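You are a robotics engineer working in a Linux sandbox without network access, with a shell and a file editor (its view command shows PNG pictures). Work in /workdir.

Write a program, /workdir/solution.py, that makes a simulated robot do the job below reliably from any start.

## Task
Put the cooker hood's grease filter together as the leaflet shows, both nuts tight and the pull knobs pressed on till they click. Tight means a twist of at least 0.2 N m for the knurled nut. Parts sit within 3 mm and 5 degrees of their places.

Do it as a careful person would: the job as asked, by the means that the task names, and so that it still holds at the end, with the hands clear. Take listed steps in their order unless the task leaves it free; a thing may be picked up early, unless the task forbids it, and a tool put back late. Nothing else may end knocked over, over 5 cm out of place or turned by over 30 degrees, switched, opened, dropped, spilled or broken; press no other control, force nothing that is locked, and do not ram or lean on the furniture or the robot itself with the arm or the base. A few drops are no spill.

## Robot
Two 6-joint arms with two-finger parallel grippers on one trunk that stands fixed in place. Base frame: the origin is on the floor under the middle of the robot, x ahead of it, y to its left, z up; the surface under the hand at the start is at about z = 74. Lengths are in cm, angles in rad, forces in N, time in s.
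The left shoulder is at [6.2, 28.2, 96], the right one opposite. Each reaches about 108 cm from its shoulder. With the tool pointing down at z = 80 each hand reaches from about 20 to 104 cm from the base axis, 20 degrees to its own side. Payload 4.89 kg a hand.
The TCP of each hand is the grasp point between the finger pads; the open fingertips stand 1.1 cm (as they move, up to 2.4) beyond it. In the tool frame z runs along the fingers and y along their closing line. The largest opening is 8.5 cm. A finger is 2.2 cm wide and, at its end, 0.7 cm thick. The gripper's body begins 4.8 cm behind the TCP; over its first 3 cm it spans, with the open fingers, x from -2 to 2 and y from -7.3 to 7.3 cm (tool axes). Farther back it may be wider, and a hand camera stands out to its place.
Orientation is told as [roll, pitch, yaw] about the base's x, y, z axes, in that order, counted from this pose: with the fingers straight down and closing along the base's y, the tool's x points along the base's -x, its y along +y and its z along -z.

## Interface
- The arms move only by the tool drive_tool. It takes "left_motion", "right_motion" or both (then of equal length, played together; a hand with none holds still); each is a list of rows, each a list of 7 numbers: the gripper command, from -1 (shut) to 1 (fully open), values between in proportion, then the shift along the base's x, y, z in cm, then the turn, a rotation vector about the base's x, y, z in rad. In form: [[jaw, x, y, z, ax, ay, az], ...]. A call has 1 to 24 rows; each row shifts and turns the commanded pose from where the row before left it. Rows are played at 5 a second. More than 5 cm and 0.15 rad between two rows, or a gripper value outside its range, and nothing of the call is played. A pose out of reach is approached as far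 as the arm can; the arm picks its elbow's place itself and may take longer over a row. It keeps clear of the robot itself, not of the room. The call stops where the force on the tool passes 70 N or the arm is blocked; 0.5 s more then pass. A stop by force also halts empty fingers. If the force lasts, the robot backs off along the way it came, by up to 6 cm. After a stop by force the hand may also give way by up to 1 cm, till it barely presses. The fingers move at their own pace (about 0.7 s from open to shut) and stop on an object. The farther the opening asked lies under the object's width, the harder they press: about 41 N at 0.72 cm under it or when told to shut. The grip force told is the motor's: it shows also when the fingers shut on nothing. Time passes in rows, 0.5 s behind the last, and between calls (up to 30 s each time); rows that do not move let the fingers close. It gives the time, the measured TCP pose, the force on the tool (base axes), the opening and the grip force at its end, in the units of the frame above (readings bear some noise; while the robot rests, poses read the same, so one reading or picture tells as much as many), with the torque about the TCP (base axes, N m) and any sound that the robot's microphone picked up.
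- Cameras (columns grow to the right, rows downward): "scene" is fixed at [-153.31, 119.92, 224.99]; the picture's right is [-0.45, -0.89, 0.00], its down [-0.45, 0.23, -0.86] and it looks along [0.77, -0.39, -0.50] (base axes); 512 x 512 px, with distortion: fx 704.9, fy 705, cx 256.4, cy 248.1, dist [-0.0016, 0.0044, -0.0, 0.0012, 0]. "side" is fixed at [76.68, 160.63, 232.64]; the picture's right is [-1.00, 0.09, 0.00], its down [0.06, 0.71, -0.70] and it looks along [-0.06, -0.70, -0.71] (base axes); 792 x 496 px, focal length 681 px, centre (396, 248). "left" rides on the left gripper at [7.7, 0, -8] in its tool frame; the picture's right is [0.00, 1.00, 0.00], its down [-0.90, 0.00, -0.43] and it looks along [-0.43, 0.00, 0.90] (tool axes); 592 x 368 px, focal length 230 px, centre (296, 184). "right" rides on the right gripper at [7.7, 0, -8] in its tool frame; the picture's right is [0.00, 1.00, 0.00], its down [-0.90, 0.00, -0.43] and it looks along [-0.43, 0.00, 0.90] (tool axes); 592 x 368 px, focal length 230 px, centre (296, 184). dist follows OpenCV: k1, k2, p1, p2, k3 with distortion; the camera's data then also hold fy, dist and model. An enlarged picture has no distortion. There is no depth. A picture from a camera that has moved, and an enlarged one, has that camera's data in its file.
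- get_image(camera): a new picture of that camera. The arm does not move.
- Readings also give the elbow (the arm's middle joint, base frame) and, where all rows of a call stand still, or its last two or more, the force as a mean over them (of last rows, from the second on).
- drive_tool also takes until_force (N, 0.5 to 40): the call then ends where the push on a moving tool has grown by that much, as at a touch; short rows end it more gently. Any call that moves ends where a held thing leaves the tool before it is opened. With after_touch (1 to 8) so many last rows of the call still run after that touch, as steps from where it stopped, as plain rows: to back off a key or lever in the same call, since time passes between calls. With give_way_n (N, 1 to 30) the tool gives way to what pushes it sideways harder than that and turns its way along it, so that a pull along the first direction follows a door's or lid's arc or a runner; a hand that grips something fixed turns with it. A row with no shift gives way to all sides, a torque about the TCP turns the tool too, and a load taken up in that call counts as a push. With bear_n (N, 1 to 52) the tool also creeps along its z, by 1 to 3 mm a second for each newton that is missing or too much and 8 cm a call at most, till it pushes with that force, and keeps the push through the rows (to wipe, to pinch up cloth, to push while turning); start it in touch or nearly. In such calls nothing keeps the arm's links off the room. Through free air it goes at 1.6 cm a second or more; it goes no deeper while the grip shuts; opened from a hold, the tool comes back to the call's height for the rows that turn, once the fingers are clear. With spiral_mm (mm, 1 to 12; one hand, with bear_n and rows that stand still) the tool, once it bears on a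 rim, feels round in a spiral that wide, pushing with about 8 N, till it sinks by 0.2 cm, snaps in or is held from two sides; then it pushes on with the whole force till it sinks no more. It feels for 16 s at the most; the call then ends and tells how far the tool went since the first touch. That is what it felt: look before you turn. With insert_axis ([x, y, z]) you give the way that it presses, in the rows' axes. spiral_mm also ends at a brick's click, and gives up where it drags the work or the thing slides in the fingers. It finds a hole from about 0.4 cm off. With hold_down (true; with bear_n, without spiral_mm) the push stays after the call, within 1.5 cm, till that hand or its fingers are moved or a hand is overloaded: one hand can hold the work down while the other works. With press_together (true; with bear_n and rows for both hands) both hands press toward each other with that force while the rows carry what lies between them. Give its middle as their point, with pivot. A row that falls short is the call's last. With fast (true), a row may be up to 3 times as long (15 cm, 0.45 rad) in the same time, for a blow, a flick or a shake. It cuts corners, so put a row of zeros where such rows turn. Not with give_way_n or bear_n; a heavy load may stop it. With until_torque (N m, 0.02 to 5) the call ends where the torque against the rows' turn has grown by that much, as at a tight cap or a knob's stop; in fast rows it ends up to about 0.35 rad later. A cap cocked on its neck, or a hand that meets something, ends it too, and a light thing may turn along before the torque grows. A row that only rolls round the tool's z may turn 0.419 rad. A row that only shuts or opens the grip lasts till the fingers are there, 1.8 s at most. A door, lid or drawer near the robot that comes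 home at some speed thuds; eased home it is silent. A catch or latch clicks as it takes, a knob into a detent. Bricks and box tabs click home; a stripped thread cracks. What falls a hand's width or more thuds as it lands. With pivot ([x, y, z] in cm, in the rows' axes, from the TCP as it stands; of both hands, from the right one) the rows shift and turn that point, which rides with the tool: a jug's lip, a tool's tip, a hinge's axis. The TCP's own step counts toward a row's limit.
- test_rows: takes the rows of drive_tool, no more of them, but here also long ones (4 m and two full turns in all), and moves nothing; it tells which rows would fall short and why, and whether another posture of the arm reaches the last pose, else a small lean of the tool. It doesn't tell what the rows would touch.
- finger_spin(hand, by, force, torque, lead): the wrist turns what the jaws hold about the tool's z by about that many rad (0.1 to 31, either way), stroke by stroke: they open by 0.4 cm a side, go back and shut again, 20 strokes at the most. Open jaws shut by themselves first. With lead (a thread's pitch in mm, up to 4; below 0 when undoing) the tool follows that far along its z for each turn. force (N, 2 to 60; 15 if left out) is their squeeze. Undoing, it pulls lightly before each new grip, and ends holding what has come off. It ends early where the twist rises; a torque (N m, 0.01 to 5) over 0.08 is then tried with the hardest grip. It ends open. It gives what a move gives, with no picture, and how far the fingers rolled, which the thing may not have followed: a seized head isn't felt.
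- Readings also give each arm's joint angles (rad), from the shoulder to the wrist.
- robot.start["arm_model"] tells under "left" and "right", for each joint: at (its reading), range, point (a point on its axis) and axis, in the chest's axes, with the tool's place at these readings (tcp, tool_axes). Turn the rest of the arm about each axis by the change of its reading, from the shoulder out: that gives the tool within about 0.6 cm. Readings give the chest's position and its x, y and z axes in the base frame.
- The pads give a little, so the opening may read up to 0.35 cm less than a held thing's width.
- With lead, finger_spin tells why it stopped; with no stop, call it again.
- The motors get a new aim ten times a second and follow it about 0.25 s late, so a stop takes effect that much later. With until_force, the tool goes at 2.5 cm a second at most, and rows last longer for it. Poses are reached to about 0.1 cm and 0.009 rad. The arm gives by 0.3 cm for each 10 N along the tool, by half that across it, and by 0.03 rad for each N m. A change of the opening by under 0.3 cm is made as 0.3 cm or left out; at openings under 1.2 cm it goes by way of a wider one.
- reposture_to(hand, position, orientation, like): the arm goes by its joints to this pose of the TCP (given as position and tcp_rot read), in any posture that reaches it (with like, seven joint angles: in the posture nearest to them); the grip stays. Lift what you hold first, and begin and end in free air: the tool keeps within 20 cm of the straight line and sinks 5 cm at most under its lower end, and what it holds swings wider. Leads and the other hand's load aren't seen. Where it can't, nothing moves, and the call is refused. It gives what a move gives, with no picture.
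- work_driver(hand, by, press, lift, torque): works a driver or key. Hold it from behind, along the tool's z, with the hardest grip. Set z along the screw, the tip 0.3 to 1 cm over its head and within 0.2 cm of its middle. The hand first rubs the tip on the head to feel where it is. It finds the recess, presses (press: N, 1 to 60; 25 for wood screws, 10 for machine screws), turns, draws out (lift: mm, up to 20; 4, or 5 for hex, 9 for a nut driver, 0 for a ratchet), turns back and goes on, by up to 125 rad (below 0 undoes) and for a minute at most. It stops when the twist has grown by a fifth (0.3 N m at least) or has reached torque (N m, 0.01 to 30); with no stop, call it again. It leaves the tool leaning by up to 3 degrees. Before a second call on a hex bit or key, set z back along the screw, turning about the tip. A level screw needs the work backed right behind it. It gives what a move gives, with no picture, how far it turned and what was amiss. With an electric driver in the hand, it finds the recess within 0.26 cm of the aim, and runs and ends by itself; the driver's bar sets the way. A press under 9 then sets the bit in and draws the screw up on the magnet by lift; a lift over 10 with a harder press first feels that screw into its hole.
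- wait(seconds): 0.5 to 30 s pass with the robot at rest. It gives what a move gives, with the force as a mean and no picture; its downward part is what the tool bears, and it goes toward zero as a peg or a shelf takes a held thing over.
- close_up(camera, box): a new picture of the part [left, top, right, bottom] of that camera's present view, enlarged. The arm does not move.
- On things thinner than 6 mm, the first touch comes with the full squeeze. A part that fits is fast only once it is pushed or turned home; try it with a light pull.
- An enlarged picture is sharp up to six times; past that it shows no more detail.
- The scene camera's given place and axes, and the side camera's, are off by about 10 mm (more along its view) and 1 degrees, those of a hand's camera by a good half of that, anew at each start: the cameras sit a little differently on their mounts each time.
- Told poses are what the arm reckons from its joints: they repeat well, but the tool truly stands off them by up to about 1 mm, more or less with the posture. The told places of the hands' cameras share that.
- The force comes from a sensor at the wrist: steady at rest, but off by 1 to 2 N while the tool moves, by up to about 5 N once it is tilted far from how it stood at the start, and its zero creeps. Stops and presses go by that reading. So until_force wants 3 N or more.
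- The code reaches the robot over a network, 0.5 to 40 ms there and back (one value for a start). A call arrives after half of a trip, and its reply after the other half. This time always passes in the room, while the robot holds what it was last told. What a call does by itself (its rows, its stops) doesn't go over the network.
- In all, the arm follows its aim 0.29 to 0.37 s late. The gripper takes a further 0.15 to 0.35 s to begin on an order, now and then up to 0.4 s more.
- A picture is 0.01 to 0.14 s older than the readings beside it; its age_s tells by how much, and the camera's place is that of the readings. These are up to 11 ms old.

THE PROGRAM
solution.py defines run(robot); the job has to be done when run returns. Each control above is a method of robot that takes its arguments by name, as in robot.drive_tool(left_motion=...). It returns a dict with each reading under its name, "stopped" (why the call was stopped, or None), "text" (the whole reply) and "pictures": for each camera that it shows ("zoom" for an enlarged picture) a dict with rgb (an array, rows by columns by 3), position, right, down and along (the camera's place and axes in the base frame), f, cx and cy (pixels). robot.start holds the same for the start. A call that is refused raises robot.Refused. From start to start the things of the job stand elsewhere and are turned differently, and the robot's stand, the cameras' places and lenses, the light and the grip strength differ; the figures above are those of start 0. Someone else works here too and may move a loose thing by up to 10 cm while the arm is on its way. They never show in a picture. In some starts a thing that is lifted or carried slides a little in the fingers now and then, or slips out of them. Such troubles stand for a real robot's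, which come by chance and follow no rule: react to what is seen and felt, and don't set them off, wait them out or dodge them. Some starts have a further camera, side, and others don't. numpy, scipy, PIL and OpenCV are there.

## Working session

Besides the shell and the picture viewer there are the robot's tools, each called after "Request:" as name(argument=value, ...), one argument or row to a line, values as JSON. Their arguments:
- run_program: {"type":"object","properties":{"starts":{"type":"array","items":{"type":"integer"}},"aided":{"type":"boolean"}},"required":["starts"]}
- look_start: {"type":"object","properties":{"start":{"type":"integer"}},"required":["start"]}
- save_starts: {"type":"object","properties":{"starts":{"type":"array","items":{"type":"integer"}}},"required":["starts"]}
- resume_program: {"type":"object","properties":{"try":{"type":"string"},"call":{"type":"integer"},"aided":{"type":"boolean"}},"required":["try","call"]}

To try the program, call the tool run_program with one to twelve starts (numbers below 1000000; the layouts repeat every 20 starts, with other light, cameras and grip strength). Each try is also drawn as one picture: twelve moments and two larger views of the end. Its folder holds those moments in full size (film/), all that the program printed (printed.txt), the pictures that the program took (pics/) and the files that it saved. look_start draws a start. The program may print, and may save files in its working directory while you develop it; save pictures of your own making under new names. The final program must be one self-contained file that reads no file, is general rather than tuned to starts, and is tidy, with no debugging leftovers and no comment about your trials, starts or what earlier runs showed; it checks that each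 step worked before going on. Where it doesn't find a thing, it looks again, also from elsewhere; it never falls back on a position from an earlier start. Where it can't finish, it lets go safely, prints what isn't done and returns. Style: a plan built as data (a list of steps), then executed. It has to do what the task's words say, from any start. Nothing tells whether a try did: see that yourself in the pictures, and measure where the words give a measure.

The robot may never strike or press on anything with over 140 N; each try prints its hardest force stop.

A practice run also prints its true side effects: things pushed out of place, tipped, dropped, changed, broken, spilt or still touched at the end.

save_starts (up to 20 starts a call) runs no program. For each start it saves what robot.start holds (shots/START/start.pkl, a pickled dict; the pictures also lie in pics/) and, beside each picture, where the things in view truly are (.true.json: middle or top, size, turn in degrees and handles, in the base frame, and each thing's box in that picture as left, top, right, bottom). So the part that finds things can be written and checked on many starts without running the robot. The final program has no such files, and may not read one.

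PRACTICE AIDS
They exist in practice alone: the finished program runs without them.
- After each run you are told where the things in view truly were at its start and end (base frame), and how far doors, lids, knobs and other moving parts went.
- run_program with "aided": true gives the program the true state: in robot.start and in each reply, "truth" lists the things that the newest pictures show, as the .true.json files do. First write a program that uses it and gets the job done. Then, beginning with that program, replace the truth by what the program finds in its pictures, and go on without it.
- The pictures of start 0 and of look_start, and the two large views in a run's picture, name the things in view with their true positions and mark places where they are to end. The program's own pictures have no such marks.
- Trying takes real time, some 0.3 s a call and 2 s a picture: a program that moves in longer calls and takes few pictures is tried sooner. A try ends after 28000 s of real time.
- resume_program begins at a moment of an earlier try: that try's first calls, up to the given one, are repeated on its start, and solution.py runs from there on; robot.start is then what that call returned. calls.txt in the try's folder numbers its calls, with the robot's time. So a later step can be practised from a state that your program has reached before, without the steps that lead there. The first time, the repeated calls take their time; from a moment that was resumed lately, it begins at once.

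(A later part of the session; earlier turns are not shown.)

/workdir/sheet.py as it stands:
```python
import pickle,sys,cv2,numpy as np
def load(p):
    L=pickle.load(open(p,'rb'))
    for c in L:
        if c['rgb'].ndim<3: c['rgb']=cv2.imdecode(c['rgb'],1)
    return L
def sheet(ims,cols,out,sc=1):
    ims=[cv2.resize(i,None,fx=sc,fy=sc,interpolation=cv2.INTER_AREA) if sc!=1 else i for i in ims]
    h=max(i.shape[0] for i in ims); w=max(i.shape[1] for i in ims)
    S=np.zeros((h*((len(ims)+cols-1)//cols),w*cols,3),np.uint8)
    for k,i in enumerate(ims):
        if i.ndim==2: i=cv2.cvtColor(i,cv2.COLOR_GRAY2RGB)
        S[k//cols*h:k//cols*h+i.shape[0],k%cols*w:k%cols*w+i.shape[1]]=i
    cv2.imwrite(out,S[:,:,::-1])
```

View /workdir/tmp/a.png

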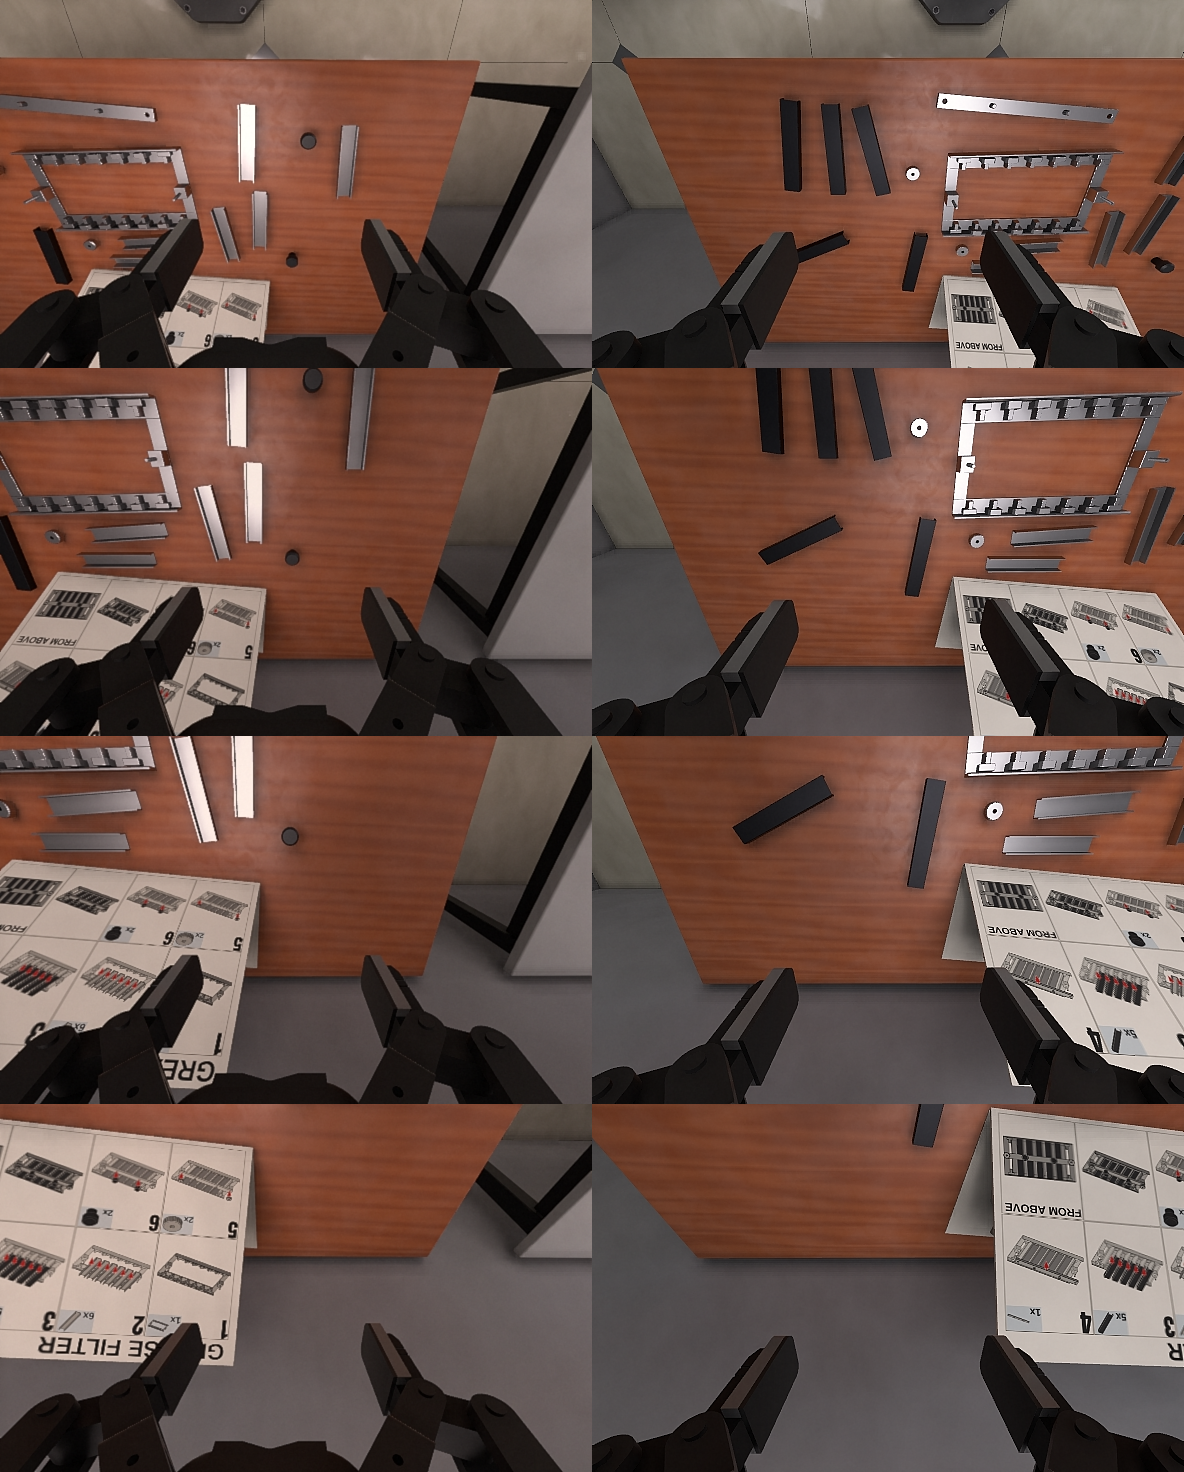

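View /workdir/tmp/b.png

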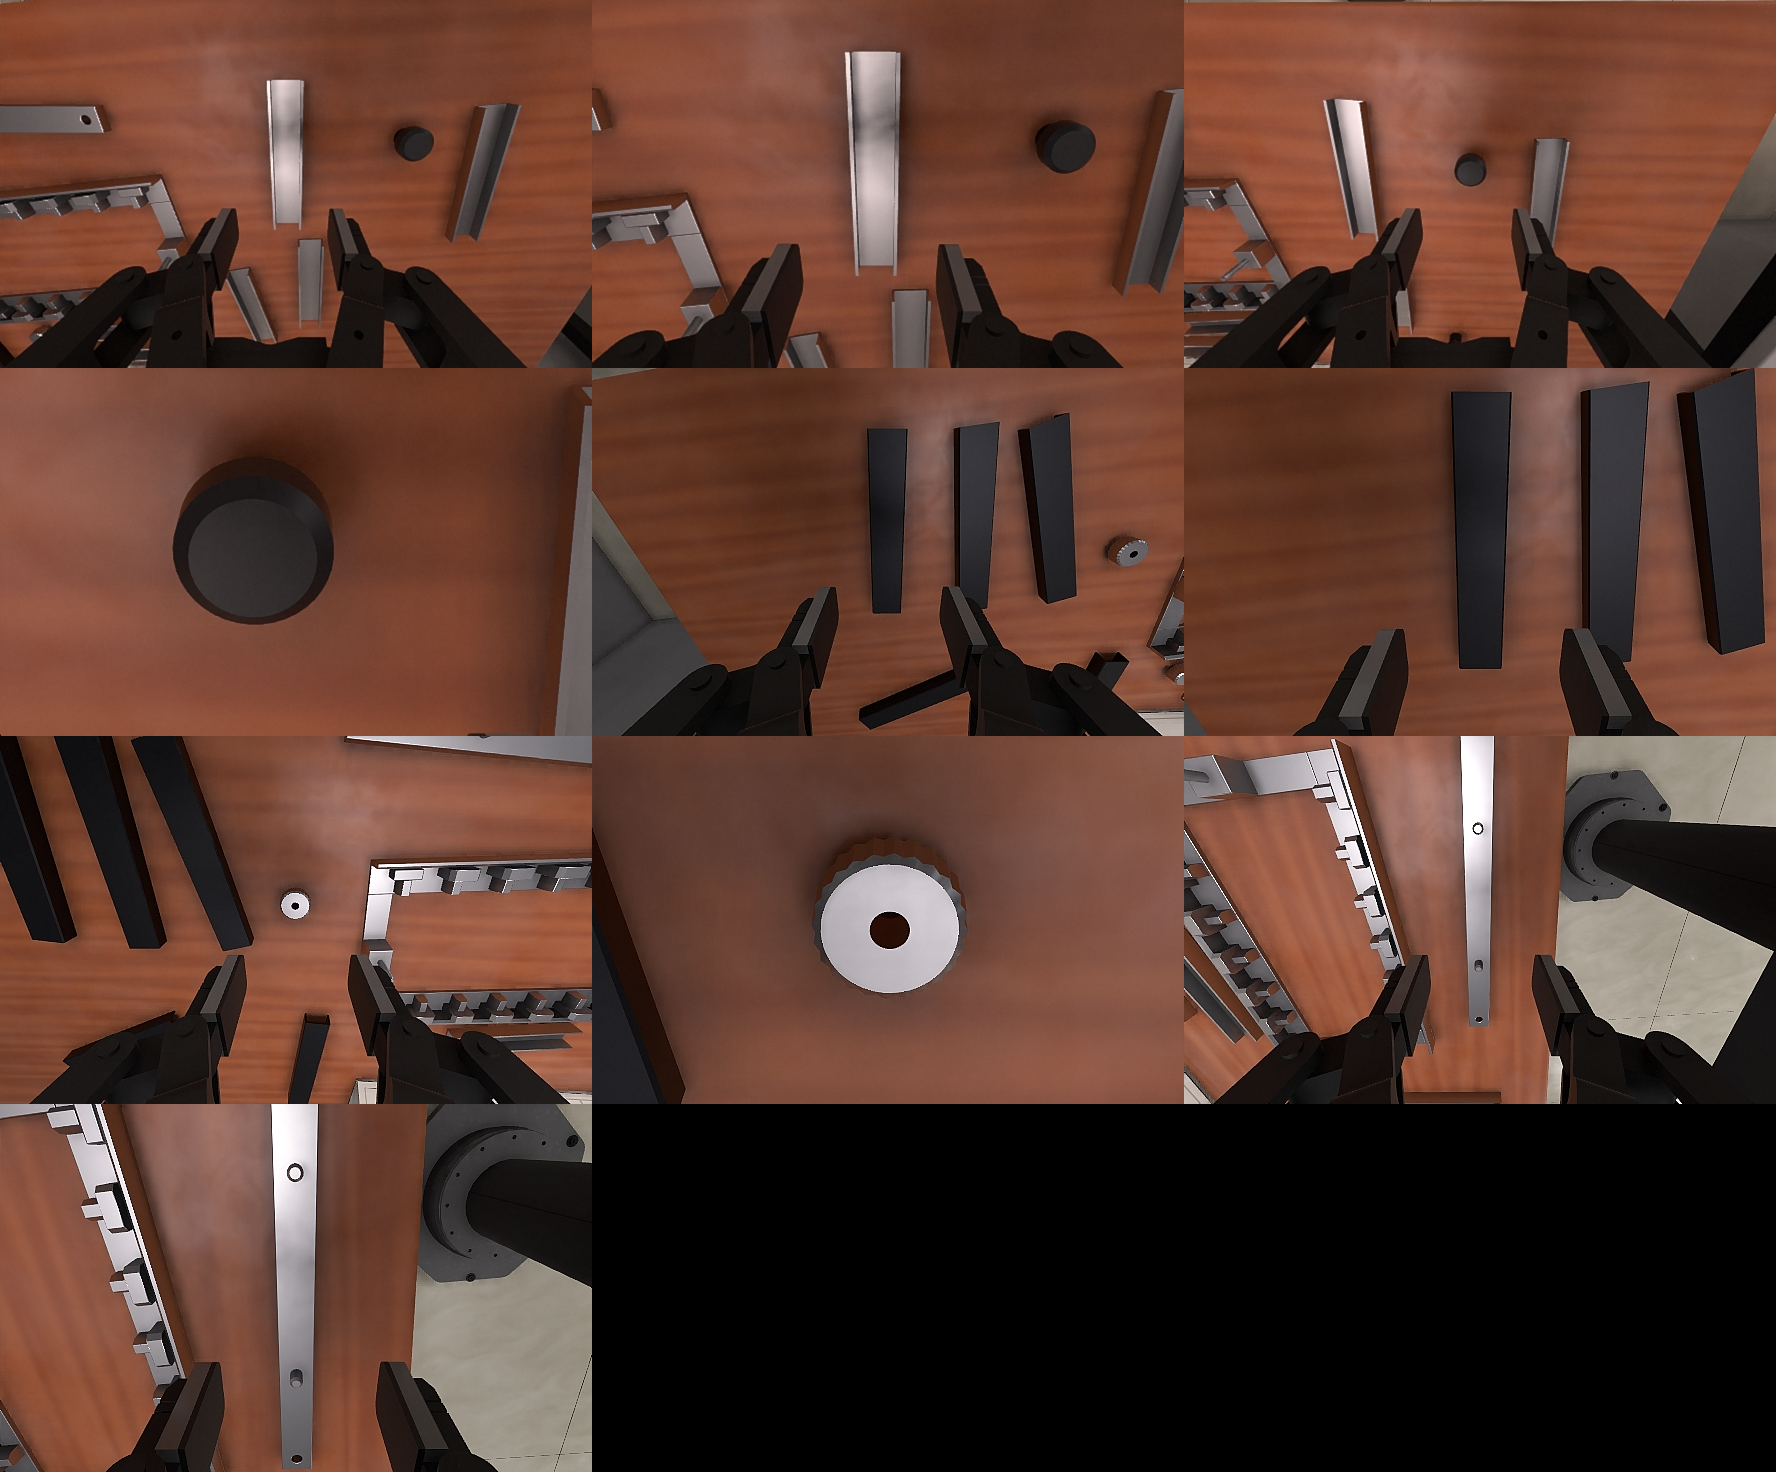

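```bash
cd /workdir; python3 -c "
from sheet import *
ims=[]
for s in (2,3,6,7,9,12,15,17,18):
    L=load(f'runs/007_start{s}/log.pkl'); ims+=[L[2]['rgb'],L[3]['rgb']]
sheet(ims,4,'tmp/a.png',0.8)
"
```

```text
(no output)
```

View /workdir/tmp/a.png

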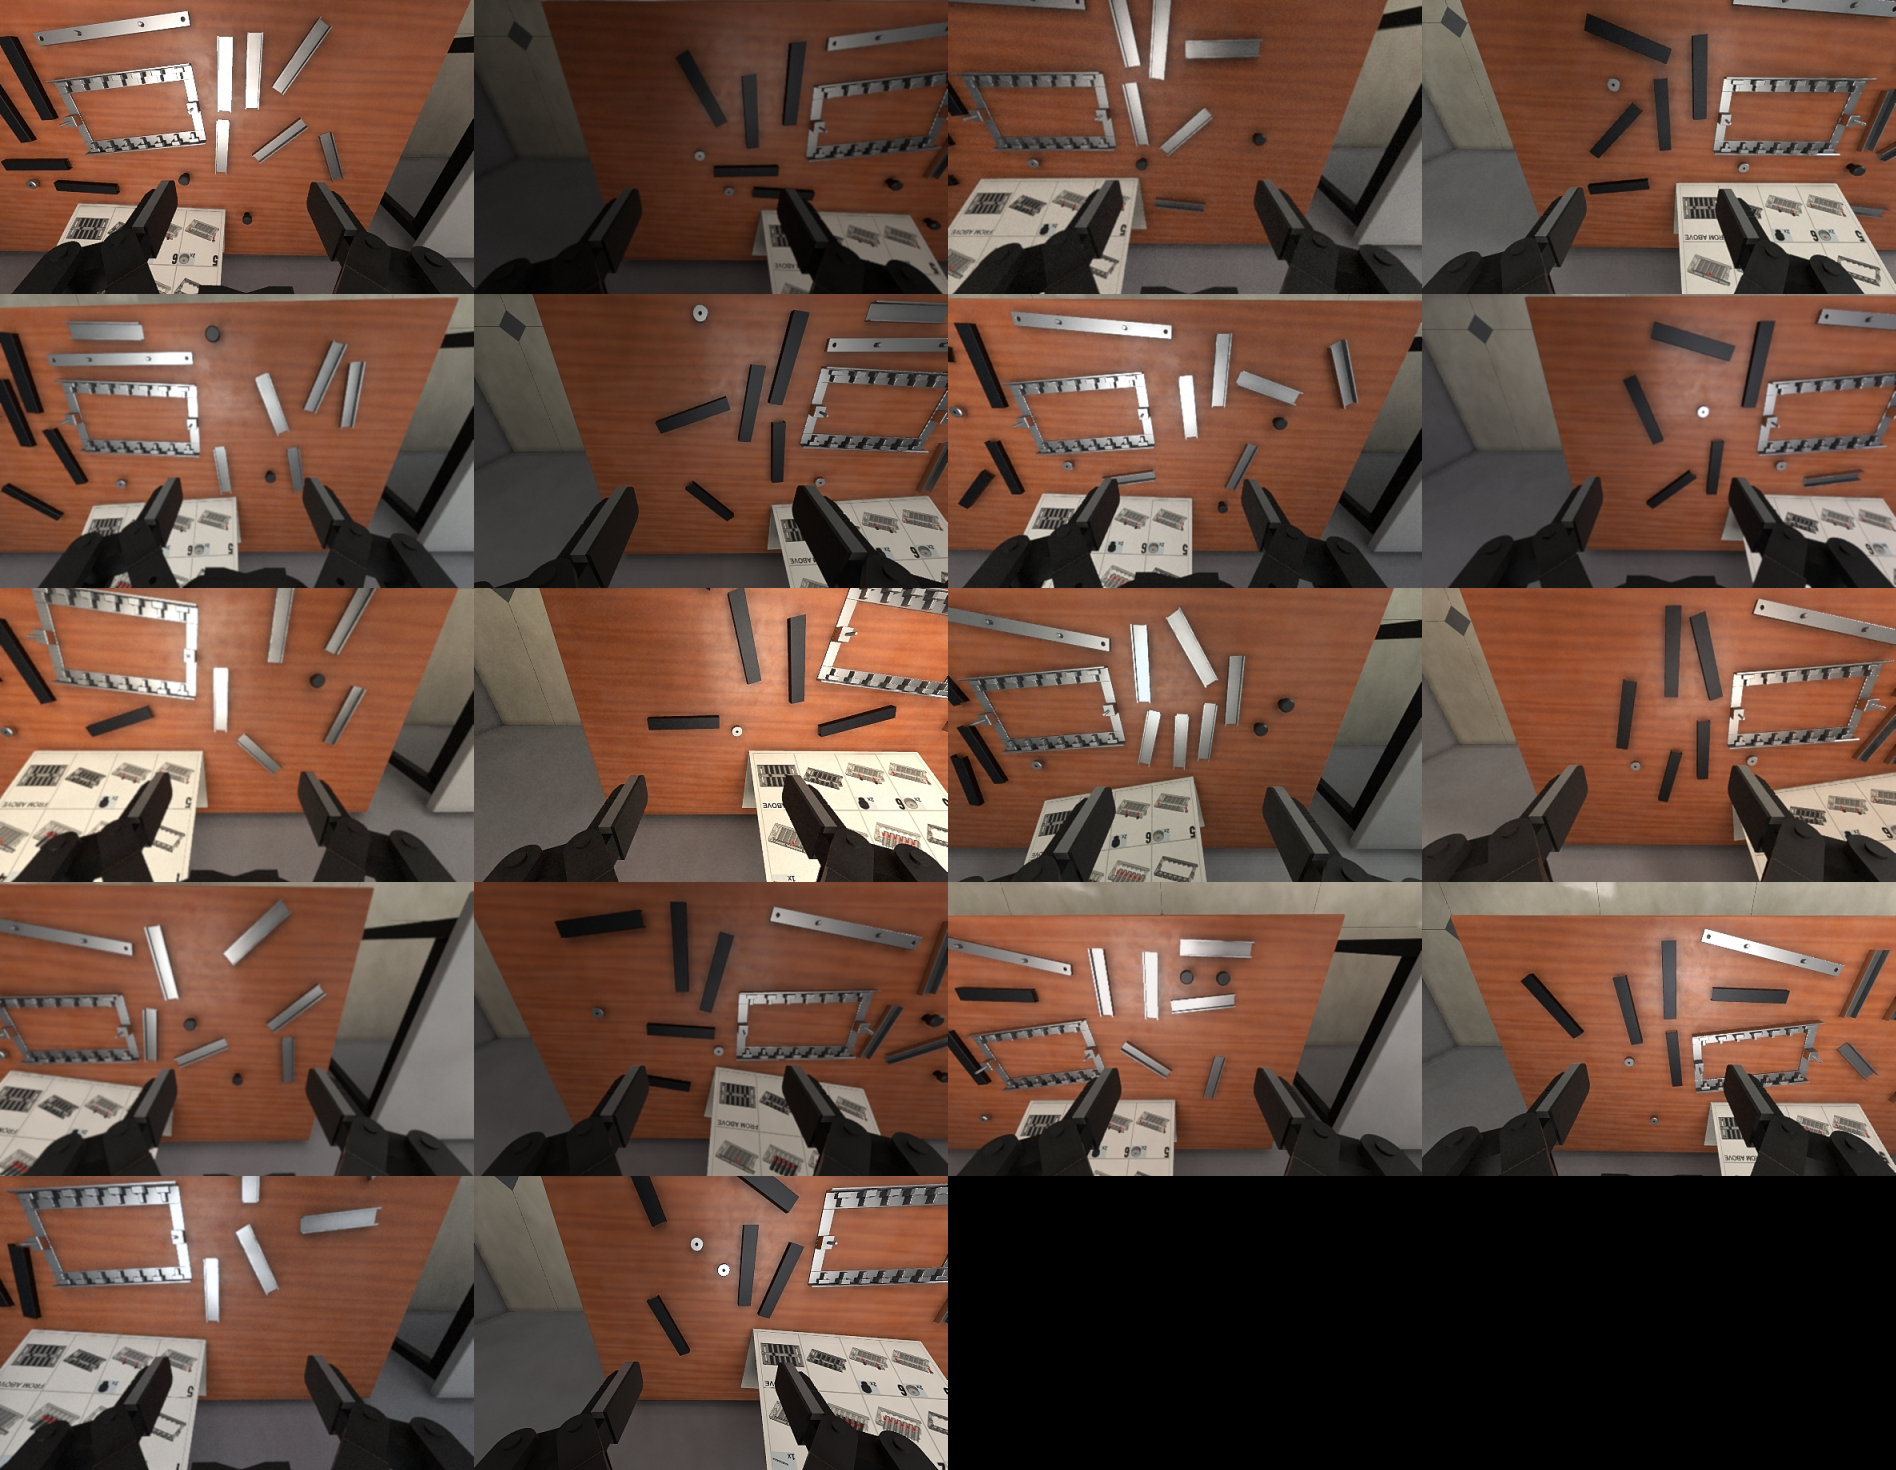

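```bash
cd /workdir
mkdir -p src; python3 -c "
import pickle,numpy as np
d=pickle.load(open('tmp/m3.pkl','rb')); print({k:round(float(v),3) for k,v in d[0].items()})
s=pickle.load(open('shots/0/start.pkl','rb')); print(list(s.keys())); 
for j in s['arm_model']['left']['joints'] if 'joints' in s['arm_model']['left'] else [s['arm_model']['left']]: print(j)
t=pickle.load(open('runs/007_start14/things.pkl','rb')); print([(x['name'],x['centre'],x.get('yaw')) for x in t]); print(t[0])
"; grep -i -m3 "sound\|heard" -r runs/006_start0/printed.txt | cut -c1-600
```

```text
{'L': 14.576, 'W': 8.484, 't': 0.36, 'vi': 5.637, 'ui': 12.522, 'vw': 8.077, 'vw2': 8.272, 'hw': 2.011, 'hw2': 1.804, 'bv': 1.161, 'hb': 2.421, 'us': 13.511, 'rs': 0.201, 'hs': 4.9, 'p': 4.0, 'n': 0.525, 'n2': 0.295, 'hn': 1.568, 'hn2': 1.219, 'vn': 5.817, 'vb': 7.088, 'vb2': 7.941, 'b': 1.122, 'b2': 0.84, 'hk': 2.303, 'hk2': 1.988, 'be': 1.065, 'he': 1.533}
['stopped', 'text', 't', 'left_position', 'left_tcp_rot', 'left_ft_force', 'left_moment', 'left_finger_gap', 'left_grip_force', 'left_joint angles', 'left_elbow', 'right_position', 'right_tcp_rot', 'right_ft_force', 'right_moment', 'right_finger_gap', 'right_grip_force', 'right_joint angles', 'right_elbow', 'chest position', 'chest axes', 'pictures', 'arm_model']
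{'at': [-0.01117, 0.32097, 0.0, 1.39085, 1.71217, 1.57027, -0.01169], 'range': [[-2.96706, 2.96706], [-1.65806, 1.95477], [0.0, 0.0], [0.03491, 2.86234], [-1.15192, 4.76475], [-2.96706, 2.96706], [-3.05433, 3.05433]], 'point': [[6.0, 42.0, 0.0], [6.15, 28.2, 0.0], [6.15, 28.2, 0.0], [19.42, 41.45, 40.33], [58.22, 41.88, 34.82], [58.37, 29.18, 34.82], [68.37, 29.29, 24.83]], 'axis': [[0.0, 0.0, -1.0], [-0.0111, 0.9999, 0.0], [0.0, 0.0, 0.0], [-0.0111, 0.9999, 0.0], [0.0111, -0.9999, 0.0], [0.9999, 0.0111, 0.0005], [-0.0005, 0.0004, 1.0]], 'slides': [False, False, False, False, False, False, False], 'tcp': [68.38, 29.28, 10.62], 'tool_axes': [[-1.0, 0.0006, -0.0005], [0.0006, 1.0, -0.0004], [0.0005, -0.0004, -1.0]]}
[('filter frame', [61.4, -4.5, 76.4], -88.0), ('grease trough', [73.9, -0.4, 74.7], 4.0), ('grease trough', [52.3, 22.2, 74.7], -95.0), ('grease trough', [55.6, 40.3, 74.7], 91.0), ('grease trough', [79.6, -4.1, 74.7], -180.0), ('grease trough', [72.5, 15.9, 74.7], -83.0), ('grease trough', [68.7, 23.4, 74.7], -94.0), ('baffle', [52.3, -46.4, 74.7], 82.0), ('baffle', [53.2, -32.6, 74.7], -77.0), ('baffle', [53.0, -39.1, 74.7], -91.0), ('baffle', [78.6, -24.1, 74.7], 82.0), ('baffle', [74.8, -45.8, 74.7], -155.0), ('clamp bar', [45.7, -7.5, 75.0], 85.0), ('knurled nut', [74.7, -14.1, 74.7], -47.0), ('pull knob', [50.9, 33.0, 75.4], -85.0), ('knurled nut', [56.9, -25.4, 74.7], -168.0)]
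{'name': 'filter frame', 'centre': [61.4, -4.5, 76.4], 'size': [29.2, 17.0, 4.9], 'yaw': -88.0, 'tilt': 0, 'foot_top_z': [74.0, 78.9]}
```

```bash
cd /workdir; python3 -c "
from sheet import *
ims=[]
for s in (2,3,6,7,9,12,14,15,17,18):
    L=load(f'runs/007_start{s}/log.pkl')
    for c in (L[2],L[3]):
        a=cv2.GaussianBlur(c['rgb'].astype(np.float32),(0,0),0.8)
        q=(a[...,0]-a[...,2])/(a.sum(2)+12)
        ims.append(np.clip(q*500+40,0,255).astype(np.uint8))
        print(s,c['hand'],np.round(np.percentile(q[:215],[5,25,50,75,95]),2),np.round(np.median(q[330:,:60]),2),np.round(np.percentile(a[:215,:,0],[2,50,98])))
sheet(ims,4,'tmp/a.png',0.7)
"
```

```text
2 left [0.02 0.09 0.27 0.3  0.33] 0.06 [ 24. 142. 254.]
2 right [0.01 0.07 0.25 0.31 0.37] 0.03 [ 25.  66. 100.]
3 left [0.02 0.07 0.28 0.3  0.33] 0.05 [ 16. 111. 183.]
3 right [-0.    0.06  0.26  0.3   0.33] 0.02 [ 34. 113. 154.]
6 left [-0.    0.05  0.23  0.27  0.3 ] 0.02 [ 22. 137. 203.]
6 right [0.   0.06 0.24 0.3  0.34] 0.01 [ 36.  93. 132.]
7 left [-0.    0.11  0.25  0.28  0.31] 0.03 [ 27. 135. 239.]
7 right [-0.    0.05  0.2   0.27  0.32] 0.0 [ 47. 112. 161.]
9 left [0.03 0.09 0.27 0.3  0.34] 0.06 [ 33. 156. 246.]
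9 right [0.03 0.1  0.27 0.32 0.36] 0.06 [ 54. 148. 242.]
12 left [0.01 0.06 0.26 0.28 0.31] 0.02 [ 17. 130. 214.]
12 right [0.04 0.09 0.29 0.33 0.36] 0.06 [ 55. 145. 187.]
14 left [0.03 0.08 0.25 0.3  0.33] 0.07 [ 11. 117. 206.]
14 right [-0.    0.08  0.24  0.29  0.33] 0.03 [ 25. 115. 189.]
15 left [0.01 0.06 0.23 0.28 0.31] 0.04 [ 16. 132. 168.]
15 right [0.01 0.21 0.29 0.32 0.35] 0.04 [ 22.  95. 128.]
17 left [0.02 0.06 0.17 0.27 0.31] 0.04 [ 14. 148. 232.]
17 right [0.01 0.06 0.21 0.29 0.33] 0.03 [ 56. 160. 212.]
18 left [-0.01  0.04  0.23  0.26  0.29] 0.02 [ 20. 124. 221.]
18 right [0.   0.06 0.23 0.29 0.33] 0.04 [ 32. 117. 202.]
```

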